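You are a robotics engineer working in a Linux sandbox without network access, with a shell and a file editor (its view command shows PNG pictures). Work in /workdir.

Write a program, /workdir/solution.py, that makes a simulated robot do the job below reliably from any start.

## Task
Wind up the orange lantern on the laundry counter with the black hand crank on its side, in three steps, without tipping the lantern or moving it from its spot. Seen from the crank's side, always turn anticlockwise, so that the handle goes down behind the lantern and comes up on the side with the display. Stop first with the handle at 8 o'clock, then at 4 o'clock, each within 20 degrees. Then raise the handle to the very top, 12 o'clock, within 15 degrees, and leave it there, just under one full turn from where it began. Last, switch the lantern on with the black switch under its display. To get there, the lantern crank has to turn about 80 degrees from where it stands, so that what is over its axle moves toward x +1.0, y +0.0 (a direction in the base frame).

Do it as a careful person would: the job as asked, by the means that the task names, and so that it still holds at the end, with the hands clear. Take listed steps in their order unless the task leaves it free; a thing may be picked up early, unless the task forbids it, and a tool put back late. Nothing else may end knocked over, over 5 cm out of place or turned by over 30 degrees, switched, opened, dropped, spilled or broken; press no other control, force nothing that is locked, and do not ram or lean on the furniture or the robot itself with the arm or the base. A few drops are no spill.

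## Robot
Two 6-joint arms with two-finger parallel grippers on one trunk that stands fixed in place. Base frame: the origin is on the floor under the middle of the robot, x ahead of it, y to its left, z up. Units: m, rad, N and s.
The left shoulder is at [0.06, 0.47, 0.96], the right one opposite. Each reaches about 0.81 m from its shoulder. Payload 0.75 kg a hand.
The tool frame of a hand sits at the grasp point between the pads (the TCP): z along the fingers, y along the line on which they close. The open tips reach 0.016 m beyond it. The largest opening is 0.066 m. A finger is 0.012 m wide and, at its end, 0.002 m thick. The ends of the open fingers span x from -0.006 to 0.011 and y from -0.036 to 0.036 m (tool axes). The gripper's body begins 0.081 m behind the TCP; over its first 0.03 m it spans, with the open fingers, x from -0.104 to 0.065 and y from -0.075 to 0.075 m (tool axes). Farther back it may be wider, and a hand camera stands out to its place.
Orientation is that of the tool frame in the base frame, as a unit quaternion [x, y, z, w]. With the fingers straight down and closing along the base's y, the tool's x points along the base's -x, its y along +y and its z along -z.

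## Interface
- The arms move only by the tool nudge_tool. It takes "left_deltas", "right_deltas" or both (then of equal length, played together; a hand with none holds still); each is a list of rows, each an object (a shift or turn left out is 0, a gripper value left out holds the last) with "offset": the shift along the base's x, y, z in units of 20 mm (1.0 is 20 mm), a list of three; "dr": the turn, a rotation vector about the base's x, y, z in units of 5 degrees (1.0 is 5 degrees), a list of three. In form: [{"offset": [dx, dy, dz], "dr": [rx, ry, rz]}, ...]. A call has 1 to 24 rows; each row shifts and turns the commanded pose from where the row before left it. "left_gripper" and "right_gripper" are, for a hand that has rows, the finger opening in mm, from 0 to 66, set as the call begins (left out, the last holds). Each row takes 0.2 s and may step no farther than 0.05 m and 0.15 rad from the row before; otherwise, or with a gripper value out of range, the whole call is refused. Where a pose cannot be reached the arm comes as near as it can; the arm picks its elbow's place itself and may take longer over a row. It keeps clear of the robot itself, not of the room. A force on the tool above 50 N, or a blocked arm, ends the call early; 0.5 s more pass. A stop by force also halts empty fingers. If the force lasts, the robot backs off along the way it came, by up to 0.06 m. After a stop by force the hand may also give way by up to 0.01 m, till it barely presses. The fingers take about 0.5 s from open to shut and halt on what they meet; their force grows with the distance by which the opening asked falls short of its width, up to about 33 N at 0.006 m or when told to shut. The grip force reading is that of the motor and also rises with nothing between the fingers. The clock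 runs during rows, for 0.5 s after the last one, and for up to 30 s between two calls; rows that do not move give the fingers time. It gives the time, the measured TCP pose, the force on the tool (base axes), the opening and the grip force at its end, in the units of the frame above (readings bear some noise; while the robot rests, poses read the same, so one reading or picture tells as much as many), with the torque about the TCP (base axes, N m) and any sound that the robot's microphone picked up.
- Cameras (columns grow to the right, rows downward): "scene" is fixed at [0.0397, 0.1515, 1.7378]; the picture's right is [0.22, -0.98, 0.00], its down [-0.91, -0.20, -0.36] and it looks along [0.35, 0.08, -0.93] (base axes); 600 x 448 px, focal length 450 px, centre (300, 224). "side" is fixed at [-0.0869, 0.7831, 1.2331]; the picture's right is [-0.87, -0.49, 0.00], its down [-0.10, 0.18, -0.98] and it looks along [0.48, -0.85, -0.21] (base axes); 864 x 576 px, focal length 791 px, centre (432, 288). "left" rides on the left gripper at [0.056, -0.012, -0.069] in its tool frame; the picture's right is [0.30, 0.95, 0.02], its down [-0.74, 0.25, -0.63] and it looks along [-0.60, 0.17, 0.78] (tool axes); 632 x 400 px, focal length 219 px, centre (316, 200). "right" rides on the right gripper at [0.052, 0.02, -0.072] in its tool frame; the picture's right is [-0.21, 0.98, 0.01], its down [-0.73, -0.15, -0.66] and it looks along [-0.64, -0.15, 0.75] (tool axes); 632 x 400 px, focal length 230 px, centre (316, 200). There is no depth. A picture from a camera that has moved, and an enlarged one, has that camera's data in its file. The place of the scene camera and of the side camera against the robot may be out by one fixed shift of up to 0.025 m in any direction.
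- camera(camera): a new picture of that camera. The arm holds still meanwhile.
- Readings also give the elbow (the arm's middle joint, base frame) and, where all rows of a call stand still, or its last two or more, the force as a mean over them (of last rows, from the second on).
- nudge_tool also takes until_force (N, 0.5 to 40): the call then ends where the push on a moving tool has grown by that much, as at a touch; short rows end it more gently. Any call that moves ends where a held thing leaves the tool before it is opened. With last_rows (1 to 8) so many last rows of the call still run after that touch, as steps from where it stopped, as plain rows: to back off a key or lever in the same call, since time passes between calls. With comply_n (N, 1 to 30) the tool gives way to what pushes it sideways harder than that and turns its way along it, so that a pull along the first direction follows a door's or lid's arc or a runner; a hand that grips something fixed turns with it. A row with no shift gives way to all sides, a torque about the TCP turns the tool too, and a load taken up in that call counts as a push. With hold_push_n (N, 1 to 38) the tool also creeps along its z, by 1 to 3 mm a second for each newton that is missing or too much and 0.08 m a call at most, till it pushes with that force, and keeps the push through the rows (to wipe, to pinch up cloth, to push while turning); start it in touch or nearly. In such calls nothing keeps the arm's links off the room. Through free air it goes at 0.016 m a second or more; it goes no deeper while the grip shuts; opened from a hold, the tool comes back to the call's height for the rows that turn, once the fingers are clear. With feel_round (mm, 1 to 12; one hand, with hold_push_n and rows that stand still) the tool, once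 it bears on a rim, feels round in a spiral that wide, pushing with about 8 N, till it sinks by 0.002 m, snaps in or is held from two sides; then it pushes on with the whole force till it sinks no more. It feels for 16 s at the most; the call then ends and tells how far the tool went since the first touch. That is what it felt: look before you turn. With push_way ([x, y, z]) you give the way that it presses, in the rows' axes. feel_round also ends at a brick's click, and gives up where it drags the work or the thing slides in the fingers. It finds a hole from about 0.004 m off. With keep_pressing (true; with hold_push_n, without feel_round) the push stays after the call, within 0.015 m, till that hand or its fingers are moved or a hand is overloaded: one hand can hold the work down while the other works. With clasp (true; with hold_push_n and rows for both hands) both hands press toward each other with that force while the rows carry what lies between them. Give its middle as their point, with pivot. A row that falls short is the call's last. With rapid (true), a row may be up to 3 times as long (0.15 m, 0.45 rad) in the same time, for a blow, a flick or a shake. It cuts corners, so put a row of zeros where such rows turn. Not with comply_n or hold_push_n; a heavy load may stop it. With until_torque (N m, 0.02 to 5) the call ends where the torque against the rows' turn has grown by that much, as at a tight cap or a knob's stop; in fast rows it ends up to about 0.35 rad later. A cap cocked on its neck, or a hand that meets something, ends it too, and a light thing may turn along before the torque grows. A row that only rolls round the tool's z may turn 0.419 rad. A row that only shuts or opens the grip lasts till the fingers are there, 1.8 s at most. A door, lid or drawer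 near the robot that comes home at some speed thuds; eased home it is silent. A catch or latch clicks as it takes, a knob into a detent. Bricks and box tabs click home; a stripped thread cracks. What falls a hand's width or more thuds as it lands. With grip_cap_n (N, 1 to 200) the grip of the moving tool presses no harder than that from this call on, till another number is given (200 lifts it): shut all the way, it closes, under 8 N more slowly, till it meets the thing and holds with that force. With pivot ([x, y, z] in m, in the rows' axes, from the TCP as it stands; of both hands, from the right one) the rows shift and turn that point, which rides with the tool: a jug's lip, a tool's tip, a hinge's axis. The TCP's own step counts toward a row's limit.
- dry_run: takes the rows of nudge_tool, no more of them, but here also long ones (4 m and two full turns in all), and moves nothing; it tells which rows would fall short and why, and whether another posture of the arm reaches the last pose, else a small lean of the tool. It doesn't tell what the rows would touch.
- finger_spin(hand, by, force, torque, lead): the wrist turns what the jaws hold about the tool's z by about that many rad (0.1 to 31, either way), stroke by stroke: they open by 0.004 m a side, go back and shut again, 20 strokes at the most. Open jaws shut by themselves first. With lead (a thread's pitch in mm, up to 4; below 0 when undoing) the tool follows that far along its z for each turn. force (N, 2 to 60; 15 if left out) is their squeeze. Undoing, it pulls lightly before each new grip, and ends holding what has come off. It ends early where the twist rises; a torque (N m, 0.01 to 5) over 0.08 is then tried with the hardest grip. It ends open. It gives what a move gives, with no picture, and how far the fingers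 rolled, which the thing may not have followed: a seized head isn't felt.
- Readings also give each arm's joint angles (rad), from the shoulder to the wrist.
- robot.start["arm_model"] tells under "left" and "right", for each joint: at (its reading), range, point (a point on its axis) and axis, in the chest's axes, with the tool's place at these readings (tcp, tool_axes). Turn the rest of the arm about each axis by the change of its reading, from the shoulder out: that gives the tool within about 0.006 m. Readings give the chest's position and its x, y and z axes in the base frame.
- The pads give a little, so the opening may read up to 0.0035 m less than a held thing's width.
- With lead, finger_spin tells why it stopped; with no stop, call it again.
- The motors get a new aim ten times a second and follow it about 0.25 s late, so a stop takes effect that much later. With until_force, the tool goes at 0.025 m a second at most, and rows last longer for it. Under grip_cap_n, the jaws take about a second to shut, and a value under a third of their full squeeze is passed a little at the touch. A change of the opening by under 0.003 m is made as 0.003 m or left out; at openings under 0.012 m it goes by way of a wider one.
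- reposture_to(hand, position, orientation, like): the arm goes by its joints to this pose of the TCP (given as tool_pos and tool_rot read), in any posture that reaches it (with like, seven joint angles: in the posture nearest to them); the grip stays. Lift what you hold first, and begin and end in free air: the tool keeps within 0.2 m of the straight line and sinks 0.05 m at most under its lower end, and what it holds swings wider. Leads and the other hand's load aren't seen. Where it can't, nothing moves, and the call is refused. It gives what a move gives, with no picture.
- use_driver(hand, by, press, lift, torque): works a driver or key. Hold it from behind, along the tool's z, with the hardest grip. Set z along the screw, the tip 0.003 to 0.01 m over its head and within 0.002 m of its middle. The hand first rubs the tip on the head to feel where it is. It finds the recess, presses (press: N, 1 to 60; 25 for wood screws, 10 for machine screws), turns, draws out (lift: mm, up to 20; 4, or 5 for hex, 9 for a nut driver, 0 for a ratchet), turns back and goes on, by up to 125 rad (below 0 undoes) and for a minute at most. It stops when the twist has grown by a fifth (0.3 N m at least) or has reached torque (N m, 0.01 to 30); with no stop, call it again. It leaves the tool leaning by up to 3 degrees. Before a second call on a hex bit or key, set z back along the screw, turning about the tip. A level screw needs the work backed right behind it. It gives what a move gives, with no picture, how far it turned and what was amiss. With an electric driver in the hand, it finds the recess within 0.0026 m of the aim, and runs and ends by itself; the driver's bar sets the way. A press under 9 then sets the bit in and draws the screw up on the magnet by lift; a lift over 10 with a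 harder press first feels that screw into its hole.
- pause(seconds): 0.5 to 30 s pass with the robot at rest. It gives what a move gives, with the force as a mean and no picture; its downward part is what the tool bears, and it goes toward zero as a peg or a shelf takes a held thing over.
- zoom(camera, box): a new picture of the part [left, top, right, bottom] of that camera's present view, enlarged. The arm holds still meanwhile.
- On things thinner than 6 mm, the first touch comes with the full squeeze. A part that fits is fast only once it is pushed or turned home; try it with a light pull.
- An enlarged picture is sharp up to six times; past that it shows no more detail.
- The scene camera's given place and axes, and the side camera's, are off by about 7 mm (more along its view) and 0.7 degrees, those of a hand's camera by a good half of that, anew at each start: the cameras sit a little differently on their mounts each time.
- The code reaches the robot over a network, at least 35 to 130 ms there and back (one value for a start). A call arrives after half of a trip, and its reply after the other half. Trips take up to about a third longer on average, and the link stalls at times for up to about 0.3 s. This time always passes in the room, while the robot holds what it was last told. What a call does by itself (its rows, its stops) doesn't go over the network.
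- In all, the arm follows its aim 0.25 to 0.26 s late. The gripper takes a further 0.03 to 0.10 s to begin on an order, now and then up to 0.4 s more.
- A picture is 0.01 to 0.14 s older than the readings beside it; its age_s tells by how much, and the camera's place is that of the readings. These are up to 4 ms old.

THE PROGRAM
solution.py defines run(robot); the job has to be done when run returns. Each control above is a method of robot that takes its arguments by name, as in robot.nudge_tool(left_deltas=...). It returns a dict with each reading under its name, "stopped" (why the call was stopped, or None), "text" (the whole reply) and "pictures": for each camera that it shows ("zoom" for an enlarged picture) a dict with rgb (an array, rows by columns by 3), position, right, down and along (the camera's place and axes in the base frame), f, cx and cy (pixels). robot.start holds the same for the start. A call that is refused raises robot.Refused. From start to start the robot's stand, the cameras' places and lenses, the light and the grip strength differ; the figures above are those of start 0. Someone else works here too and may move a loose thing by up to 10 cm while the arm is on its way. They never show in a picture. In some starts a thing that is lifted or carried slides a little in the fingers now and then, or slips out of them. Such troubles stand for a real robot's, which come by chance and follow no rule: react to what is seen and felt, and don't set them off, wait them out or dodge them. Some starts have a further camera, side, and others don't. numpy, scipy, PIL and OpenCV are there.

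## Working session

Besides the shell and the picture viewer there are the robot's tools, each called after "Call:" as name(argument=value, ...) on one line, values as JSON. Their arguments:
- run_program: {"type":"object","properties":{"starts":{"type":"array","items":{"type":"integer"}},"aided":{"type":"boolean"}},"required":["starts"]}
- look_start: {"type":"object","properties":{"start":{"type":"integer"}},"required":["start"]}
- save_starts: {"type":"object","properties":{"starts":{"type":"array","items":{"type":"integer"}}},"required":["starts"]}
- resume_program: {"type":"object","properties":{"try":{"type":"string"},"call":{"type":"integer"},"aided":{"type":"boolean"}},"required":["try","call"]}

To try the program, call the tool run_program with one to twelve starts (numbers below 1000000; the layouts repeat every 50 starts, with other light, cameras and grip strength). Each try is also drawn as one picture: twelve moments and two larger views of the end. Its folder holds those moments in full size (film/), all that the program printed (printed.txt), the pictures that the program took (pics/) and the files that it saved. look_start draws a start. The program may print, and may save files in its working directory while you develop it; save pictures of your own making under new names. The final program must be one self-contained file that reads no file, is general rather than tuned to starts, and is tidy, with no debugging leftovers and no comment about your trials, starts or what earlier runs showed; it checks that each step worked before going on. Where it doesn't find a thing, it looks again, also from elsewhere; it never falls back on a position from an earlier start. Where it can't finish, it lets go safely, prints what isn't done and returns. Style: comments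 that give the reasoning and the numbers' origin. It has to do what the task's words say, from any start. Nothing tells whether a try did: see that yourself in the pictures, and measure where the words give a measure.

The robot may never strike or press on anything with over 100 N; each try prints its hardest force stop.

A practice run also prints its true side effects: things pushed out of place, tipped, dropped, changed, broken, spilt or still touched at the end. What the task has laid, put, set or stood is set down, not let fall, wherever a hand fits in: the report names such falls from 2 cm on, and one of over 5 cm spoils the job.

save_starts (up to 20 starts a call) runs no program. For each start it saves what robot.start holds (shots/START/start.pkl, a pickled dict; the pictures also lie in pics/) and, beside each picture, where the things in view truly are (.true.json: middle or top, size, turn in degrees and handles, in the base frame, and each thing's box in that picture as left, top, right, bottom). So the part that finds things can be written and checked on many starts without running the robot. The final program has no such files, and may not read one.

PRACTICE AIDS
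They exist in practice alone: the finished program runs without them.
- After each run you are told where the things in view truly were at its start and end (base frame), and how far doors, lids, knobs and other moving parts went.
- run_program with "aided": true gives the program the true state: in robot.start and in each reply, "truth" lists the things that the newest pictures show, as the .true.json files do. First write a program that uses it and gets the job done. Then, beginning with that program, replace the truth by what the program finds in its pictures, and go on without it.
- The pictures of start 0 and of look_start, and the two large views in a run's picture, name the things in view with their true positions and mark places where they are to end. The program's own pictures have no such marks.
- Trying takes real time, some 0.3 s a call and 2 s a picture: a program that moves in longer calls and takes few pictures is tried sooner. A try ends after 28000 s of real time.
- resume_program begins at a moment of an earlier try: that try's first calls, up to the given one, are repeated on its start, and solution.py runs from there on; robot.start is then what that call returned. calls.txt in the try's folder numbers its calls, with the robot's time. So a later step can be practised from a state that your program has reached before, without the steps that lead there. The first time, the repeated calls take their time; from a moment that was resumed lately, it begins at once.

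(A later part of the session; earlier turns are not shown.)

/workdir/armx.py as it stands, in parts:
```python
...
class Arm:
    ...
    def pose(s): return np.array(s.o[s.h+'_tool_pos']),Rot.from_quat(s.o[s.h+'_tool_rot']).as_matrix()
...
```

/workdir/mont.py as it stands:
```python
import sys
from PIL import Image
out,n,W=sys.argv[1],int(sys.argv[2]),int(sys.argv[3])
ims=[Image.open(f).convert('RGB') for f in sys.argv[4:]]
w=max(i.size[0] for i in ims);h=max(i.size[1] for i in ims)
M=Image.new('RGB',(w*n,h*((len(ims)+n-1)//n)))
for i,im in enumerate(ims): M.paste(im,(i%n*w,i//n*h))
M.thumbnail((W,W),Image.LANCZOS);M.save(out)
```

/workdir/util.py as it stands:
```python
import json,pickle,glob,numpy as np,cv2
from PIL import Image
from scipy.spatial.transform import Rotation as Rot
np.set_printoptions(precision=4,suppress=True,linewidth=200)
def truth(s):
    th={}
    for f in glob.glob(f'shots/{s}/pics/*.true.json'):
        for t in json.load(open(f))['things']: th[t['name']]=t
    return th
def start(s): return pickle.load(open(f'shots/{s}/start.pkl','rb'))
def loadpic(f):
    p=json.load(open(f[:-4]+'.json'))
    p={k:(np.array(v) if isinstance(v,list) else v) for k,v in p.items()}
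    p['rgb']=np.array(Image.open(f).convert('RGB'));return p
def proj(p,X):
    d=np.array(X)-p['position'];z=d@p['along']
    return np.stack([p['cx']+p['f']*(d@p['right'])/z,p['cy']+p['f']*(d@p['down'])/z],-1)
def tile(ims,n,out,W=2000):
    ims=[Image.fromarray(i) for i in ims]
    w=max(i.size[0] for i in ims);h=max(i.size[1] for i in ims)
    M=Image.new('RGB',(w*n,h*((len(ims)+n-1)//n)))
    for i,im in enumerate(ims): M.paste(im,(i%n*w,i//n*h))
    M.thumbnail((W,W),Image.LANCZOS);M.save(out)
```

Call:
run_program(starts=[1], aided=true)

```text
start 1: the program ran to its end; ended at 68 s after 39 calls; force stops 0; side effects: lantern is still touched; picture: runs/011_start1/film.png
truly, at the start (base frame, m): lantern crank middle [0.506, 0.106, 0.98], turned to 40.0 degrees (shut 0.0, open 360.0); lantern switch middle [0.43, 0.051, 0.919], turned to -10.0 degrees (shut -10.0, open 10.0); wind-up lantern middle [0.48, 0.047, 0.985], turned -94.0 degrees; canvas shoe middle [0.411, -0.297, 0.911], turned -8.0 degrees; hand towel middle [0.571, 0.517, 0.936], its own corners [[0.398, 0.509, 0.818], [0.72, 0.492, 0.807], [0.733, 0.507, 0.839], [0.42, 0.553, 0.819]], 12% lying open; tea towel middle [0.699, 0.421, 1.188], its own corners [[0.555, 0.431, 1.085], [0.826, 0.394, 1.094], [0.838, 0.422, 1.087], [0.567, 0.449, 1.096]], 12% lying open
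truly, at the end (base frame, m): lantern crank middle [0.51, 0.099, 0.98], turned to 40.1 degrees (shut 0.0, open 360.0); lantern switch middle [0.43, 0.05, 0.919], turned to -10.0 degrees (shut -10.0, open 10.0); wind-up lantern middle [0.479, 0.042, 0.985], turned -99.0 degrees; succulent middle [0.871, 0.037, 0.929], turned 15.0 degrees; hand towel middle [0.571, 0.517, 0.936], its own corners [[0.398, 0.509, 0.818], [0.72, 0.492, 0.807], [0.733, 0.507, 0.839], [0.42, 0.553, 0.819]], 12% lying open; canvas shoe middle [0.411, -0.297, 0.911], turned -8.0 degrees; tea towel middle [0.699, 0.421, 1.188], its own corners [[0.555, 0.431, 1.085], [0.826, 0.394, 1.094], [0.838, 0.422, 1.087], [0.567, 0.449, 1.096]], 12% lying open; shoe dryer middle [0.685, -0.248, 0.944], turned -95.0 degrees
truly, parts that move: lantern crank turns from 0 (shut) to 360 (open) degrees: 40 at the start, 40 to 40.1 on the way, 40.1 at the end; lantern switch turns from -10 (shut) to 10 (open) degrees: -10 at the start, -10 to -10 on the way, -10 at the end; sewing drawer slides from 0 (shut) to 390 (open) mm: 0 at the start, 0 to 0 on the way, 0 at the end
]
l err [-0.4  4.7 -3.6] [ 0.6  1.3 -0.9] F [-10.4, 8.5, 0.8] 0.0 40.0 [[0.479, 0.046, 0.985], -95.0, 0]
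l err [-2.   3.1 -1.7] [ 0.1  0.8 -0.4] F [-15.8, 6.6, -1.5] 0.0 40.0 [[0.48, 0.043, 0.985], -100.0, 0]
    70
l err [-2.3  0.1 -2.7] [-0.3  1.  -0.5] F [-21.0, 7.6, -2.6] 0.0 40.0 [[0.48, 0.043, 0.985], -100.0, 0]
    95
l err [-1.3  1.  -3.9] [-0.2  1.1 -0. ] F [-27.2, 10.6, -0.6] 0.0 40.0 [[0.48, 0.043, 0.985], -100.0, 0]
    120
l err [ 0.1  3.  -5.6] [0.1 1.5 0. ] F [-29.3, 12.0, -1.6] 0.04 40.0 [[0.479, 0.042, 0.985], -99.0, 0]
l err [ -0.7   1.3 -18.8] [ 0.9  2.5 -1.1] F [14.8, -7.1, -5.7] 0.04 40.0 [[0.479, 0.042, 0.985], -99.0, 0]
l err [ -0.5   1.1 -18.4] [ 0.8  2.5 -0.9] F [14.9, -6.0, -5.5] 0.0 40.0 [[0.479, 0.042, 0.985], -99.0, 0]
l err [-2.6 -0.5 -0.9] [-0.3  0.8 -0.7] F [-16.0, 6.5, 0.9] 0.0 40.0 [[0.479, 0.042, 0.985], -99.0, 0]
    150
l err [-3.6  1.6 -1.8] [-0.4  0.6 -0.3] F [-18.3, 6.7, 1.3] 0.0 40.0 [[0.479, 0.042, 0.985], -99.0, 0]
    180
l err [-2.7  0.3 -2.7] [0.2 1.  0.4] F [-23.5, 8.6, 1.5] 0.0 40.0 [[0.479, 0.042, 0.985], -99.0, 0]
    210
l err [-2.4  0.2 -2.7] [0.1 1.1 0.2] F [-22.0, 8.0, 2.3] 0.04 40.0 [[0.479, 0.042, 0.985], -99.0, 0]
l err [ -0.8   2.1 -15.2] [ 0.7  2.5 -1. ] F [13.3, -5.5, -5.4] 0.04 40.1 [[0.479, 0.042, 0.985], -99.0, 0]
l err [ -1.    2.3 -14.9] [ 0.5  2.2 -0.9] F [14.4, -7.2, -5.6] 0.0 40.1 [[0.479, 0.042, 0.985], -99.0, 0]
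l err [-3.5  1.2 -0.9] [-0.   0.7 -0.4] F [-14.7, 5.3, 0.4] 0.0 40.1 [[0.479, 0.042, 0.985], -99.0, 0]
    240
l err [-2.3  1.5 -2.5] [ 0.   0.8 -0.1] F [-15.7, 6.5, -0.8] 0.0 40.1 [[0.479, 0.042, 0.985], -99.0, 0]
    265
l err [-1.7  0.9 -2.4] [-0.1  1.   0.2] F [-20.7, 7.6, -0.5] 0.0 40.1 [[0.479, 0.042, 0.985], -99.0, 0]
    290
l err [-1.   0.8 -2.7] [-0.1  1.   0.2] F [-17.0, 5.8, -0.1] 0.04 40.1 [[0.479, 0.042, 0.985], -99.0, 0]
l err [  1.    1.1 -11.7] [ 0.9  2.4 -1. ] F [13.2, -7.0, -2.9] 0.04 40.1 [[0.479, 0.042, 0.985], -99.0, 0]
l err [  1.2   0.6 -10.8] [ 0.6  2.3 -1. ] F [10.8, -6.7, -2.8] 0.0 40.1 [[0.479, 0.042, 0.985], -99.0, 0]
l err [-3.7  0.8 -2. ] [-0.3  0.9 -0.5] F [-13.0, 6.1, -1.9] 0.0 40.1 [[0.479, 0.042, 0.985], -99.0, 0]
    315
l err [-2.5  0.4 -1.3] [-0.3  0.9 -0.4] F [-16.5, 7.0, -3.0] 0.0 40.1 [[0.479, 0.042, 0.985], -99.0, 0]
    335
l err [-1.4 -0.1 -2.4] [-0.2  0.9 -0. ] F [-21.6, 8.1, -2.7] 0.0 40.1 [[0.479, 0.042, 0.985], -99.0, 0]
    355
l err [-1.   0.  -2.5] [-0.2  1.3 -0.1] F [-21.8, 8.4, -3.5] 0.04 40.1 [[0.479, 0.042, 0.985], -99.0, 0]
```

```bash
cd /workdir; sed -n 6,18p runs/011_start1/printed.txt;  python3 mont.py pics/a.png 4 1900 $(ls runs/011_start1/pics/*t.png | sed -n 3,15p)
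```

```text
l err [  2.2   0.1 -14.9] [ 1.2  2.1 -1.3] F [14.3, -6.0, -3.4] 0.04 40.0 [[0.48, 0.047, 0.985], -94.0, 0]
l err [-2.3  3.5 -2.5] [ 0.4  1.3 -1.1] F [-11.2, 8.2, 2.2] 0.04 40.0 [[0.48, 0.047, 0.985], -94.0, 0]
l err [-0.4  4.7 -3.6] [ 0.6  1.3 -0.9] F [-10.4, 8.5, 0.8] 0.0 40.0 [[0.479, 0.046, 0.985], -95.0, 0]
l err [-2.   3.1 -1.7] [ 0.1  0.8 -0.4] F [-15.8, 6.6, -1.5] 0.0 40.0 [[0.48, 0.043, 0.985], -100.0, 0]
    70
l err [-2.3  0.1 -2.7] [-0.3  1.  -0.5] F [-21.0, 7.6, -2.6] 0.0 40.0 [[0.48, 0.043, 0.985], -100.0, 0]
    95
l err [-1.3  1.  -3.9] [-0.2  1.1 -0. ] F [-27.2, 10.6, -0.6] 0.0 40.0 [[0.48, 0.043, 0.985], -100.0, 0]
    120
l err [ 0.1  3.  -5.6] [0.1 1.5 0. ] F [-29.3, 12.0, -1.6] 0.04 40.0 [[0.479, 0.042, 0.985], -99.0, 0]
l err [ -0.7   1.3 -18.8] [ 0.9  2.5 -1.1] F [14.8, -7.1, -5.7] 0.04 40.0 [[0.479, 0.042, 0.985], -99.0, 0]
l err [ -0.5   1.1 -18.4] [ 0.8  2.5 -0.9] F [14.9, -6.0, -5.5] 0.0 40.0 [[0.479, 0.042, 0.985], -99.0, 0]
l err [-2.6 -0.5 -0.9] [-0.3  0.8 -0.7] F [-16.0, 6.5, 0.9] 0.0 40.0 [[0.479, 0.042, 0.985], -99.0, 0]
```

View /workdir/pics/a.png

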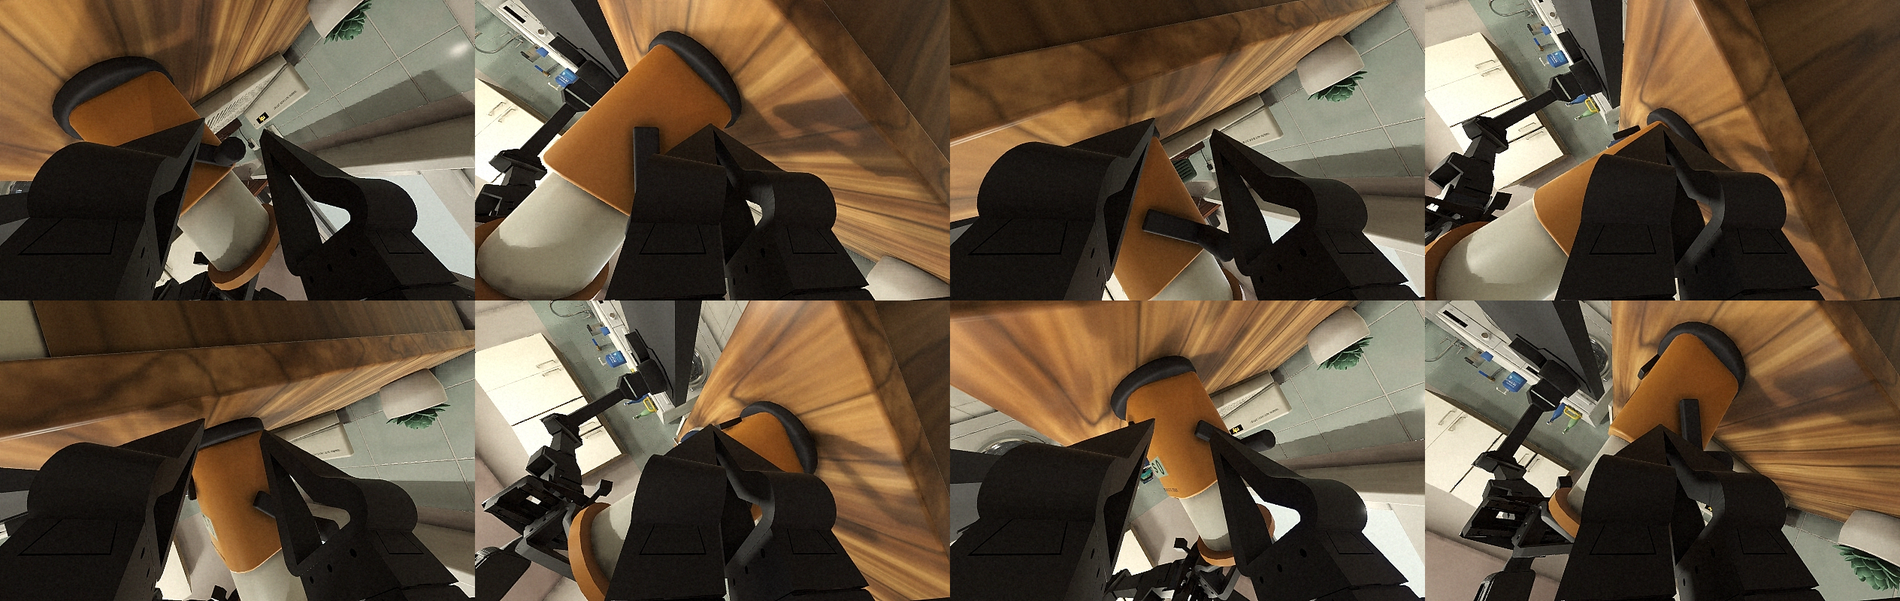

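```bash
mkdir -p /workdir/src; cd /workdir; cat > src/a_geom.py <<'E'
import cv2
import numpy as np
from scipy.spatial.transform import Rotation

EX, EY, UP = np.eye(3)
DEG = np.pi / 180


def rot(vector):
    return Rotation.from_rotvec(vector).as_matrix()


def rotvec(matrix):
    return Rotation.from_matrix(matrix).as_rotvec()


def unit(v):
    return v / np.linalg.norm(v)


class Pose:
    """A rigid placement; pose(points) maps points from its own axes into its parent's."""

    def __init__(self, p=(0, 0, 0), R=np.eye(3)):
        self.p, self.R = np.array(p, float), np.array(R, float)

    def __call__(self, points):
        return np.asarray(points) @ self.R.T + self.p

    def __matmul__(self, other):
        return Pose(self(other.p), self.R @ other.R)

    def inv(self):
        return Pose(-self.R.T @ self.p, self.R.T)

    def shifted(self, by):
        return Pose(self.p + by, self.R)

    def backed(self, distance):
        """A tool pose drawn back along its fingers."""
        return self.shifted(-distance * self.R[:, 2])

    def toward(self, other, share):
        turn = rot(share * rotvec(other.R @ self.R.T))
        return Pose(self.p + share * (other.p - self.p), turn @ self.R)

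    def gap(self, other):
        return np.linalg.norm(other.p - self.p), np.linalg.norm(rotvec(other.R @ self.R.T))
E
cat > v0.py <<'E'
from util import *
exec(open('src/a_geom.py').read())
def ring(r,z,n=36):
    t=np.arange(n)*2*np.pi/n;return np.c_[r*np.cos(t),r*np.sin(t),np.full(n,z)]
def block(xs,ys,zs): return np.array([[x,y,z] for x in xs for y in ys for z in zs])
def rsq(h,r,z): return np.vstack([ring(r,z,16)+[sx*(h-r),sy*(h-r),0] for sx in(-1,1) for sy in(-1,1)])
def parts(th,sw):
    cr=Pose([0,0,0.08],rot(EY*th));s=Pose([-0.048,0,0.045],rot(EY*sw))
    return dict(foot=np.vstack([ring(0.056,0.002),ring(0.056,0.010),ring(0.054,0.012),ring(0.054,0)]),
      body=np.vstack([rsq(0.045,0.012,0.012),rsq(0.045,0.012,0.129),rsq(0.042,0.009,0.132)]),
      globe=np.vstack([ring(0.04,0.132),ring(0.04,0.202)]),cap=np.vstack([ring(0.05,0.202),ring(0.05,0.208),ring(0.018,0.222)]),
      arm=cr(block((-0.008,0.008),(0.049,0.057),(-0.004,0.049))),handle=cr(np.vstack([ring(0.009,z,16)[:,[0,2,1]] for z in(0.057,0.087)])+[0,0,0.045]),
      switch=s(block((-0.004,0.004),(-0.009,0.009),(-0.013,0.013))),display=block((-0.0455,),(-0.025,0.025),(0.079,0.101)))
if __name__=='__main__':
  from scipy.optimize import least_squares
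  ims=[]
  for s,uv in ((10,(456,460)),(9,(421,374))):
    p=loadpic(f'runs/003_start{s}/pics/004_zoom.png');T=truth(s);L=T['wind-up lantern']
    W=Pose([*L['centre'][:2],L['foot_top_z'][0]],rot(UP*DEG*(L['yaw']+90)))
    ref=[-0.052,0,0.045] if s==10 else [0.045*np.sin(40*DEG),0.087,0.08+0.045*np.cos(40*DEG)]
    off=uv-proj(p,W(ref));im=cv2.resize(p['rgb'],None,fx=2,fy=2)
    for k,v in parts(40*DEG,-10*DEG).items():
        cv2.polylines(im,[cv2.convexHull(((proj(p,W(v))+off)*2*16).astype(np.int32))],True,(0,255,255),1,cv2.LINE_AA,4)
    ims.append(im[:,480:1280])
  tile(ims,2,'pics/a.png',1500)
  ims=[]
  for s,h in((4,'left'),(6,'left')):
    ims.append(cv2.resize((255*(start(s)['pictures'][h]['rgb']/255)**0.55).astype(np.uint8),None,fx=1.5,fy=1.5))
  tile(ims,2,'pics/b.png')
E
python3 v0.py
```

```text
(no output)
```

View /workdir/pics/a.png

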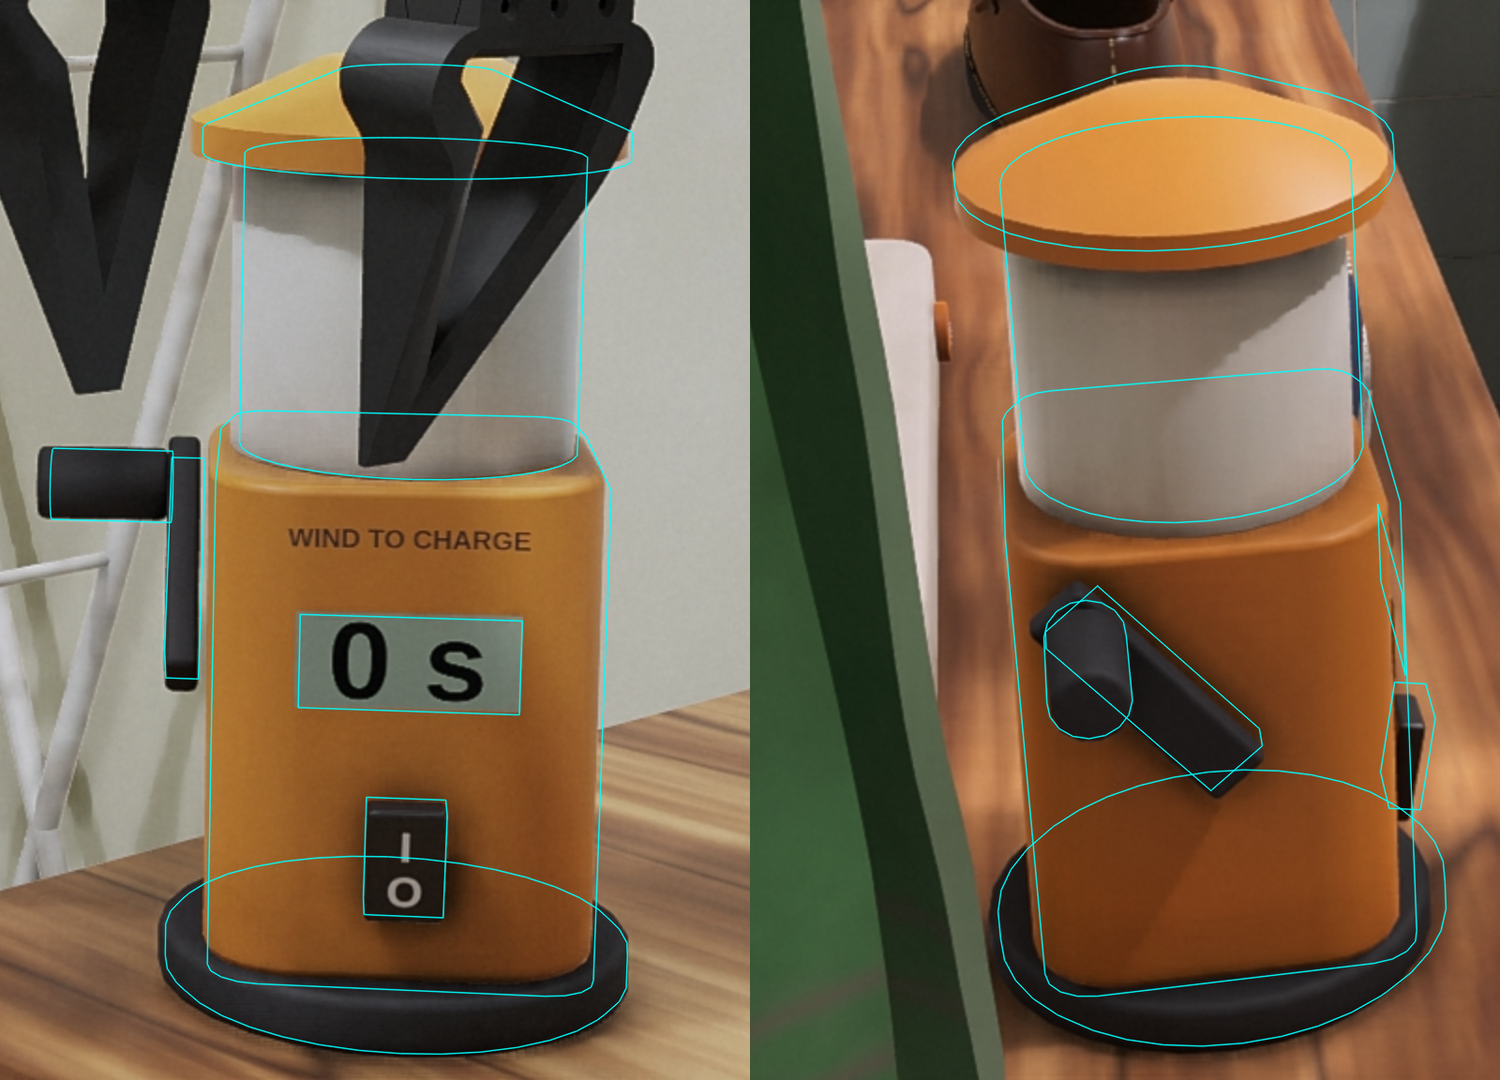

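View /workdir/pics/b.png

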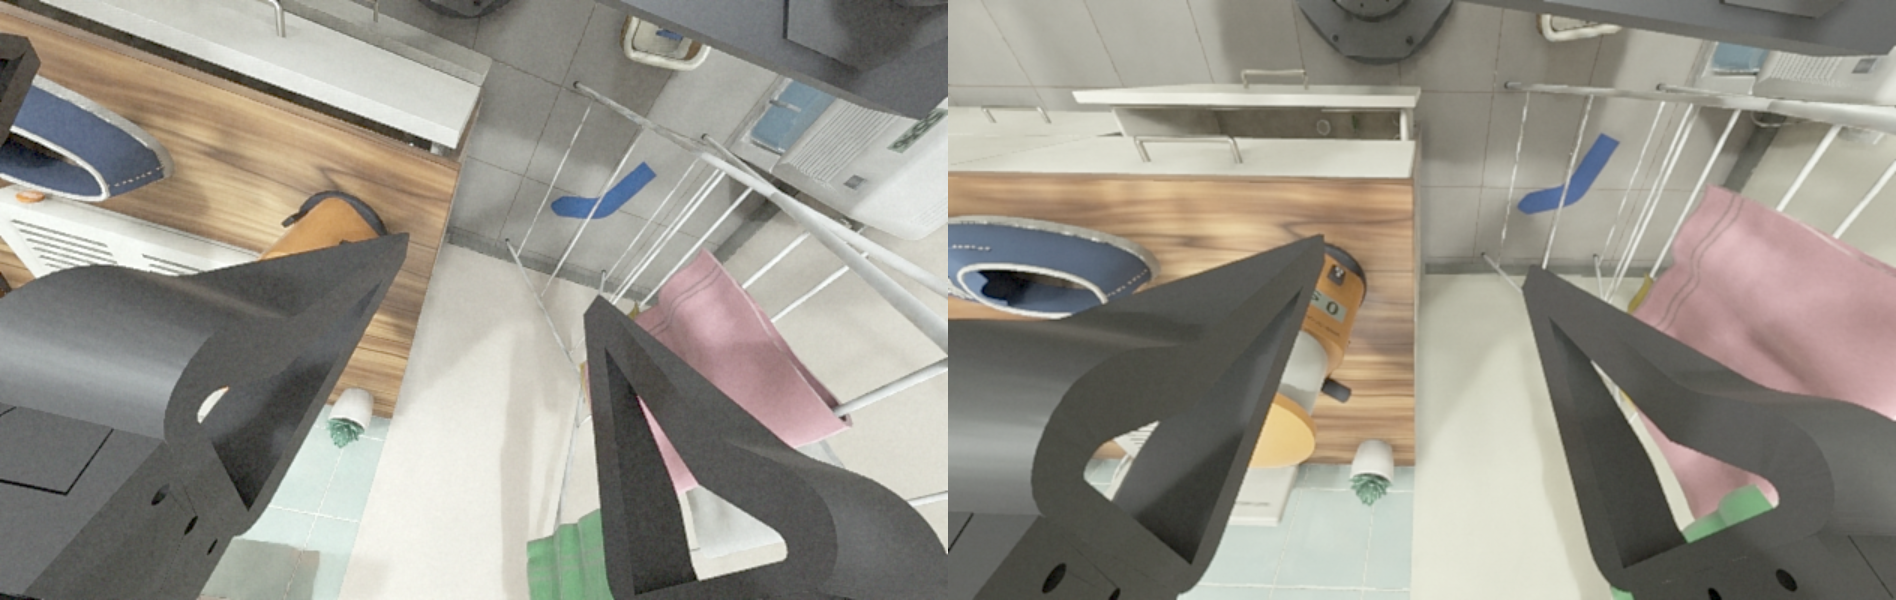

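```bash
cd /workdir && ls -la && ls src runs shots | head -100 && cat util.py kin.py armx.py
```

```text
total 120
drwxr-xr-x  7 agent agent 4096 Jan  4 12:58 .
drwxr-xr-x 22 root  root  4096 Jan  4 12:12 ..
-rw-r--r--  1 agent agent 1861 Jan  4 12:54 armx.py
-rw-r--r--  1 agent agent  522 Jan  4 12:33 c1.py
-rw-r--r--  1 agent agent  725 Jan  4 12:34 c2.py
-rw-r--r--  1 agent agent 1161 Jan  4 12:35 c3.py
-rw-r--r--  1 agent agent  337 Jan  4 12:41 c4.py
-rw-r--r--  1 agent agent 1047 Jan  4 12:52 c5.py
-rw-r--r--  1 agent agent 2307 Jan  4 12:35 exp1.py
-rw-r--r--  1 agent agent 1040 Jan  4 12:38 exp2.py
-rw-r--r--  1 agent agent 1193 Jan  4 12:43 exp3.py
-rw-r--r--  1 agent agent  524 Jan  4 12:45 exp4.py
-rw-r--r--  1 agent agent 1032 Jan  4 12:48 exp5.py
-rw-r--r--  1 agent agent 1136 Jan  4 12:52 exp6.py
-rw-r--r--  1 agent agent  610 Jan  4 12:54 exp7.py
-rw-r--r--  1 agent agent  772 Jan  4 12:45 exp_head.py
-rw-r--r--  1 agent agent  798 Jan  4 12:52 exp_head2.py
-rw-r--r--  1 agent agent 3090 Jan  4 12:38 kin.py
-rw-r--r--  1 agent agent  351 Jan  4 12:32 mont.py
drwxr-xr-x  2 agent agent 4096 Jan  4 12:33 pics
-rw-r--r--  1 agent agent 2162 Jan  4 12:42 room.py
drwxr-xr-x 15 agent agent 4096 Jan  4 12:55 runs
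drwxr-xr-x 32 agent agent 4096 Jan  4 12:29 shots
-rw-r--r--  1 agent agent 6359 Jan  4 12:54 solution.py
drwxr-xr-x  2 agent agent 4096 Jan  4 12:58 src
drwxr-xr-x  3 agent agent 4096 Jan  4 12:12 start0
-rw-r--r--  1 agent agent  700 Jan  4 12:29 summ.py
-rw-r--r--  1 agent agent 1032 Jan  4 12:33 util.py
-rw-r--r--  1 agent agent 1893 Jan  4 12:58 v0.py
runs:
003_start10
003_start3
003_start9
004_start1
005_start1
006_start1
006_start6
007_start1
008_start1
009_start1
009_start18
010_start1
011_start1

shots:
0
1
10
11
12
13
14
15
16
17
18
19
2
20
21
22
23
24
25
26
27
28
29
3
4
5
6
7
8
9

src:
a_geom.py
import json,pickle,glob,numpy as np,cv2
from PIL import Image
from scipy.spatial.transform import Rotation as Rot
np.set_printoptions(precision=4,suppress=True,linewidth=200)
def truth(s):
    th={}
    for f in glob.glob(f'shots/{s}/pics/*.true.json'):
        for t in json.load(open(f))['things']: th[t['name']]=t
    return th
def start(s): return pickle.load(open(f'shots/{s}/start.pkl','rb'))
def loadpic(f):
    p=json.load(open(f[:-4]+'.json'))
    p={k:(np.array(v) if isinstance(v,list) else v) for k,v in p.items()}
    p['rgb']=np.array(Image.open(f).convert('RGB'));return p
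def proj(p,X):
    d=np.array(X)-p['position'];z=d@p['along']
    return np.stack([p['cx']+p['f']*(d@p['right'])/z,p['cy']+p['f']*(d@p['down'])/z],-1)
def tile(ims,n,out,W=2000):
    ims=[Image.fromarray(i) for i in ims]
    w=max(i.size[0] for i in ims);h=max(i.size[1] for i in ims)
    M=Image.new('RGB',(w*n,h*((len(ims)+n-1)//n)))
    for i,im in enumerate(ims): M.paste(im,(i%n*w,i//n*h))
    M.thumbnail((W,W),Image.LANCZOS);M.save(out)
import numpy as np
from scipy.spatial.transform import Rotation as Rot
UP=np.array([0,0,1.])
def rot(v): return Rot.from_rotvec(v).as_matrix()
SH={'left':np.array([0.06,0.47,0.96]),'right':np.array([0.06,-0.47,0.96])}
L1,L2,L3=0.3058,0.300,0.1997
def ik(hand,p,R):
    w=p-L3*R[:,2]-SH[hand];D=np.linalg.norm(w)
    az=np.arctan2(w[1],w[0]);r=np.hypot(w[0],w[1])
    q3=np.arccos(np.clip((D*D-L1*L1-L2*L2)/(2*L1*L2),-1,1))
    q2=np.arctan2(r,w[2])-np.arctan2(L2*np.sin(q3),L1+L2*np.cos(q3))
    h=np.array([np.cos(az),np.sin(az),0]);s=np.cross(UP,h)
    f=np.sin(q2+q3)*h+np.cos(q2+q3)*UP;dn=np.cross(s,f)
    z=R[:,2];q5=np.arccos(np.clip(z@f,-1,1));q4=np.arctan2(z@s,z@dn)
    ax=rot(f*q4)@s
    q6=np.arctan2(np.cross(ax,R[:,1])@z,ax@R[:,1])
    sg=1 if hand=='right' else -1
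    elbow=SH[hand]+L1*(np.sin(q2)*h+np.cos(q2)*UP)
    return np.array([sg*az,q2,0,q3,sg*q4,q5,sg*q6]),D,elbow
def balls(w,hand='left'):
    B=[]
    for s in(-1,1):
        for t in np.linspace(0,1,5):
            for sx in(-1,1):
                for y in (0.006*t,0.002+0.025*t): B.append([sx*(0.006+0.02*t),s*(w/2+y),0.014-0.064*t,0])
        for y in (0.025,0.045,0.066):
            for sx in(-1,1):
                for z in(-0.076,-0.09): B.append([sx*0.012,s*y,z,0.011])
        for x,z in((-0.098,-0.102),(-0.08,-0.114)):B.append([x,s*0.008,z,0.019])
    B.append([0.056,-0.014 if hand=='left' else 0.014,-0.077,0.016])
    for z in(-0.11,-0.14,-0.17,-0.2):B.append([0,0,z,0.036])
    return np.array(B)
def cyl(P,r,z0,z1):
    a=np.hypot(P[:,0],P[:,1])-r;b=np.maximum(z0-P[:,2],P[:,2]-z1)
    return np.hypot(np.maximum(a,0),np.maximum(b,0))+np.minimum(np.maximum(a,b),0)
def box(P,c,h):
    q=np.abs(P-c)-h;return np.linalg.norm(np.maximum(q,0),axis=1)+np.minimum(q.max(1),0)
def sdf(P):
    return np.min([cyl(P,0.056,0,0.012),box(P,[0,0,0.066],[0.035,0.035,0.056])-0.01,cyl(P,0.04,0,0.2),cyl(P,0.05,0.197,0.206),cyl(P,0.025,0.2,0.222)],0)
def gripR(beta,phi,flip,delta=0):
    # lantern frame (b,a,z)
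    u=np.array([-np.sin(phi),0,np.cos(phi)]);a=np.array([0,1.,0])
    z=-(np.cos(beta)*a+np.sin(beta)*u);x=flip*(np.sin(beta)*a-np.cos(beta)*u)
    return rot(u*delta)@np.column_stack([x,np.cross(z,x),z])
class Chain:
    J=[0,1,3,4,5,6]
    def __init__(s,start,hand):
        m=start['arm_model'][hand];c=np.array(start['chest position']);A=np.array(start['chest axes']).T
        s.at=np.array(m['at'])[s.J];ax=np.array(m['axis'])[s.J]@A.T;s.ax=ax/np.linalg.norm(ax,axis=1)[:,None]
        s.pt=np.array(m['point'])[s.J]@A.T+c;s.tcp=A@m['tcp']+c;s.R=Rot.from_matrix(A@np.array(m['tool_axes']).T).as_matrix()
    def fk(s,q):
        R=np.eye(3);t=np.zeros(3);P=[];W=[]
        for a,p,d in zip(s.ax,s.pt,q-s.at):
            P.append(R@p+t);W.append(R@a);Q=rot(a*d);t=t+R@(p-Q@p);R=R@Q
        x=R@s.tcp+t;P=np.array(P);W=np.array(W)
        return x,R@s.R,np.vstack([np.cross(W,x-P).T,W.T])
    def ik(s,p,R,q):
        q=q.copy()
        for _ in range(20):
            x,Q,J=s.fk(q);q+=np.linalg.solve(J.T@J+1e-7*np.eye(6),J.T@np.r_[p-x,Rot.from_matrix(R@Q.T).as_rotvec()])
        return q
import pickle
np.set_printoptions(precision=4,suppress=True,linewidth=200)
class Arm:
    def __init__(s,robot,hand,log):
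        s.r=robot;s.h=hand;s.o=robot.start;s.p,s.R=s.pose();s.log=log
    def pose(s): return np.array(s.o[s.h+'_tool_pos']),Rot.from_quat(s.o[s.h+'_tool_rot']).as_matrix()
    def path(s,poses,step=0.025,turn=0.1,grip=None,**kw):
        rows=[]
        for p,R in poses:
            d=p-s.p;rv=Rot.from_matrix(R@s.R.T).as_rotvec()
            n=int(max(1,np.ceil(np.linalg.norm(d)/step),np.ceil(np.linalg.norm(rv)/turn)))
            rows+=[{'offset':(d/n/0.02).tolist(),'dr':(np.degrees(rv)/n/5).tolist()}]*n
            s.p,s.R=p,R
        if grip is not None: kw[s.h+'_gripper']=grip
        for i in range(0,len(rows),24):
            s.o=s.r.nudge_tool(**{s.h+'_deltas':rows[i:i+24]},**kw)
            x={k:v for k,v in s.o.items() if k not in s.r.start and 'allow' not in k and 'mean' not in k and k!='stops so far' and 'still pressing' not in k}
            if x or s.o['stopped']: print('NOTE',s.o['stopped'],x)
            if 'now the measured' in s.o['text'] or 'out of reach' in s.o['text']: s.p,s.R=s.pose();break
        s.show();s.log.append(dict(hand=s.h,cmd=(s.p,s.R),kw=kw,o={k:v for k,v in s.o.items() if k!='pictures'}))
    def show(s):
        p,R=s.pose();th={t['name']:t for t in s.o['truth']}
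        print(s.h[0],'err',((p-s.p)*1000).round(1),np.degrees(Rot.from_matrix(R@s.R.T).as_rotvec()).round(1),'F',s.o[s.h+'_contact_force'],s.o[s.h+'_opening'],th.get('lantern crank',{}).get('now'),[th.get('wind-up lantern',{}).get(k) for k in('centre','yaw','tilt')])
    def go(s,p,R=None,**kw): s.path([(p,s.R if R is None else R)],**kw)
    def pic(s):
        o=s.r.camera(camera=s.h);s.log.append(dict(hand=s.h,pic=o['pictures'][s.h],pose=s.pose(),truth=o['truth'],o={k:v for k,v in s.o.items() if k!='pictures'}))
```

```bash
cd /workdir && cat src/a_geom.py v0.py exp_head2.py exp7.py mont.py room.py
```

```text
import cv2
import numpy as np
from scipy.spatial.transform import Rotation

EX, EY, UP = np.eye(3)
DEG = np.pi / 180


def rot(vector):
    return Rotation.from_rotvec(vector).as_matrix()


def rotvec(matrix):
    return Rotation.from_matrix(matrix).as_rotvec()


def unit(v):
    return v / np.linalg.norm(v)


class Pose:
    """A rigid placement; pose(points) maps points from its own axes into its parent's."""

    def __init__(self, p=(0, 0, 0), R=np.eye(3)):
        self.p, self.R = np.array(p, float), np.array(R, float)

    def __call__(self, points):
        return np.asarray(points) @ self.R.T + self.p

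    def __matmul__(self, other):
        return Pose(self(other.p), self.R @ other.R)

    def inv(self):
        return Pose(-self.R.T @ self.p, self.R.T)

    def shifted(self, by):
        return Pose(self.p + by, self.R)

    def backed(self, distance):
        """A tool pose drawn back along its fingers."""
        return self.shifted(-distance * self.R[:, 2])

    def toward(self, other, share):
        turn = rot(share * rotvec(other.R @ self.R.T))
        return Pose(self.p + share * (other.p - self.p), turn @ self.R)

    def gap(self, other):
        return np.linalg.norm(other.p - self.p), np.linalg.norm(rotvec(other.R @ self.R.T))
from util import *
exec(open('src/a_geom.py').read())
def ring(r,z,n=36):
    t=np.arange(n)*2*np.pi/n;return np.c_[r*np.cos(t),r*np.sin(t),np.full(n,z)]
def block(xs,ys,zs): return np.array([[x,y,z] for x in xs for y in ys for z in zs])
def rsq(h,r,z): return np.vstack([ring(r,z,16)+[sx*(h-r),sy*(h-r),0] for sx in(-1,1) for sy in(-1,1)])
def parts(th,sw):
    cr=Pose([0,0,0.08],rot(EY*th));s=Pose([-0.048,0,0.045],rot(EY*sw))
    return dict(foot=np.vstack([ring(0.056,0.002),ring(0.056,0.010),ring(0.054,0.012),ring(0.054,0)]),
      body=np.vstack([rsq(0.045,0.012,0.012),rsq(0.045,0.012,0.129),rsq(0.042,0.009,0.132)]),
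      globe=np.vstack([ring(0.04,0.132),ring(0.04,0.202)]),cap=np.vstack([ring(0.05,0.202),ring(0.05,0.208),ring(0.018,0.222)]),
      arm=cr(block((-0.008,0.008),(0.049,0.057),(-0.004,0.049))),handle=cr(np.vstack([ring(0.009,z,16)[:,[0,2,1]] for z in(0.057,0.087)])+[0,0,0.045]),
      switch=s(block((-0.004,0.004),(-0.009,0.009),(-0.013,0.013))),display=block((-0.0455,),(-0.025,0.025),(0.079,0.101)))
if __name__=='__main__':
  from scipy.optimize import least_squares
  ims=[]
  for s,uv in ((10,(456,460)),(9,(421,374))):
    p=loadpic(f'runs/003_start{s}/pics/004_zoom.png');T=truth(s);L=T['wind-up lantern']
    W=Pose([*L['centre'][:2],L['foot_top_z'][0]],rot(UP*DEG*(L['yaw']+90)))
    ref=[-0.052,0,0.045] if s==10 else [0.045*np.sin(40*DEG),0.087,0.08+0.045*np.cos(40*DEG)]
    off=uv-proj(p,W(ref));im=cv2.resize(p['rgb'],None,fx=2,fy=2)
    for k,v in parts(40*DEG,-10*DEG).items():
        cv2.polylines(im,[cv2.convexHull(((proj(p,W(v))+off)*2*16).astype(np.int32))],True,(0,255,255),1,cv2.LINE_AA,4)
    ims.append(im[:,480:1280])
  tile(ims,2,'pics/a.png',1500)
  ims=[]
  for s,h in((4,'left'),(6,'left')):
    ims.append(cv2.resize((255*(start(s)['pictures'][h]['rgb']/255)**0.55).astype(np.uint8),None,fx=1.5,fy=1.5))
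  tile(ims,2,'pics/b.png')
def run(robot):
    log=[]
    th={t['name']:t for t in robot.start['truth']};L=th['wind-up lantern']
    C=np.array([*L['centre'][:2],L['foot_top_z'][0]]);RL=rot(UP*np.radians(L['yaw']+90))
    A=Arm(robot,'left',log);B=Arm(robot,'right',log)
    R=RL@gripR(np.radians(42),np.radians(np.clip((-105-L['yaw']),0,40)),1)
    H=lambda t:C+RL@np.array([0.045*np.sin(np.radians(t)),0.074,0.08+0.045*np.cos(np.radians(t))])
    A.go(H(40)-0.07*R[:,2],R)
    h=C-SH['right'];h[2]=0;h/=np.linalg.norm(h);e=np.radians(25)
    z=h*np.cos(e)-UP*np.sin(e);y=np.cross(UP,h);RB=np.column_stack([np.cross(y,z),y,z])
    T=C+0.222*UP
    B.go(T+0.07*UP-0.12*h,RB,grip=24)
    B.go(T+0.05*UP-0.008*h,RB)
    B.go(T+0.015*UP-0.008*h,RB)
    B.path([(B.p,B.R)]*15,hold_push_n=25,push_way=[0,0,-1],keep_pressing=True)
    G=lambda ph:RL@gripR(np.radians(45),np.radians(ph),1)
    for t0,t1,ph in((40,120,50),(120,210,40),(210,290,30),(290,355,40)):
        if t0==40:
            A.go(H(t0)-0.03*G(ph)[:,2],G(ph),grip=40);A.go(H(t0),step=0.01)
        else:
            A.path([(H(t0),G(p)) for p in np.linspace(last,ph,16)])
        A.pic()
        A.path([(A.p,A.R)]*4,grip=0)
        for seg in np.array_split(np.arange(t0+5,t1+1,5),3):
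            A.path([(H(u),G(ph-(u-t0))) for u in seg]);print('   ',seg[-1])
        last=ph-(t1-t0);A.pic()
        A.path([(A.p,A.R)]*3,grip=40)
    pickle.dump(log,open('log.pkl','wb'))
import sys
from PIL import Image
out,n,W=sys.argv[1],int(sys.argv[2]),int(sys.argv[3])
ims=[Image.open(f).convert('RGB') for f in sys.argv[4:]]
w=max(i.size[0] for i in ims);h=max(i.size[1] for i in ims)
M=Image.new('RGB',(w*n,h*((len(ims)+n-1)//n)))
for i,im in enumerate(ims): M.paste(im,(i%n*w,i//n*h))
M.thumbnail((W,W),Image.LANCZOS);M.save(out)
from util import *
def pts(th):
    o={}
    for n in('tea towel','hand towel'):
        if n in th:
            for i,c in enumerate(th[n]['own_corners']): o[n,i]=c
    if 'shoe dryer button' in th: o['b']=th['shoe dryer button']['centre']
    if 'canvas shoe' in th: o['s']=th['canvas shoe']['centre']
    return o
P0=pts(truth(0))
def room(s):
    P=pts(truth(s));k=[k for k in P if k in P0]
    A=np.array([P0[i] for i in k]);B=np.array([P[i] for i in k]);a=A-A.mean(0);b=B-B.mean(0)
    ang=np.arctan2((a[:,0]*b[:,1]-a[:,1]*b[:,0]).sum(),(a[:,:2]*b[:,:2]).sum())
    if len(k)<3: ang=np.radians(truth(s)['canvas shoe']['yaw']-4)
    R=Rot.from_rotvec([0,0,ang]).as_matrix();t=B.mean(0)-R@A.mean(0)
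    return R,t,np.abs(A@R.T+t-B).max()
def tri(obs):
    A=np.zeros((3,3));b=np.zeros(3);L=[]
    for s,c,u,v in obs:
        p=start(s)['pictures'][c];R,t,_=room(s)
        d=p['along']+p['right']*(u-p['cx'])/p['f']+p['down']*(v-p['cy'])/p['f'];d=R.T@d/np.linalg.norm(d);o=R.T@(p['position']-t)
        M=np.eye(3)-np.outer(d,d);A+=M;b+=M@o;L.append((M,o))
    X=np.linalg.solve(A,b);return X,[round(float(np.linalg.norm(M@(X-o))),3) for M,o in L]
if __name__=='__main__':
    top=tri([(17,'side',686,135),(24,'side',631,90),(15,'side',178,159),(9,'side',816,69)])
    mid=tri([(17,'side',714,492),(24,'side',670,380),(10,'side',211,239),(8,'side',266,222)])
    cor=tri([(17,'scene',302,170),(25,'scene',297,191),(0,'scene',283,255),(0,'side',360,505),(8,'side',420,412)])
    print(top,mid,cor)
    y0=np.arctan2(0.12,0.99);R0=Rot.from_rotvec([0,0,y0]).as_matrix()
    print('rack in counter frame',R0.T@(top[0]-cor[0]),R0.T@(mid[0]-cor[0]),[R0.T@(np.array(c)-cor[0]) for c in truth(0)['tea towel']['own_corners']])
    for s in range(30):
        R,t,e=room(s);c=R@cor[0]+t;Rr=R@R0;L=truth(s)['wind-up lantern'];T=R@top[0]+t
        print(s,round(e,3),'yaw %.1f'%np.degrees(np.arctan2(Rr[1,0],Rr[0,0])),'corner',c.round(3),'lantern',(Rr.T@(L['centre']-c))[:2].round(3),L['yaw'],'rack',T.round(3),'az %.0f'%np.degrees(np.arctan2(T[1]-.47,T[0]-.06)),'lant az %.0f'%np.degrees(np.arctan2(L['centre'][1]-.47,L['centre'][0]-.06)),(T-L['centre'])[:2].round(3))
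```

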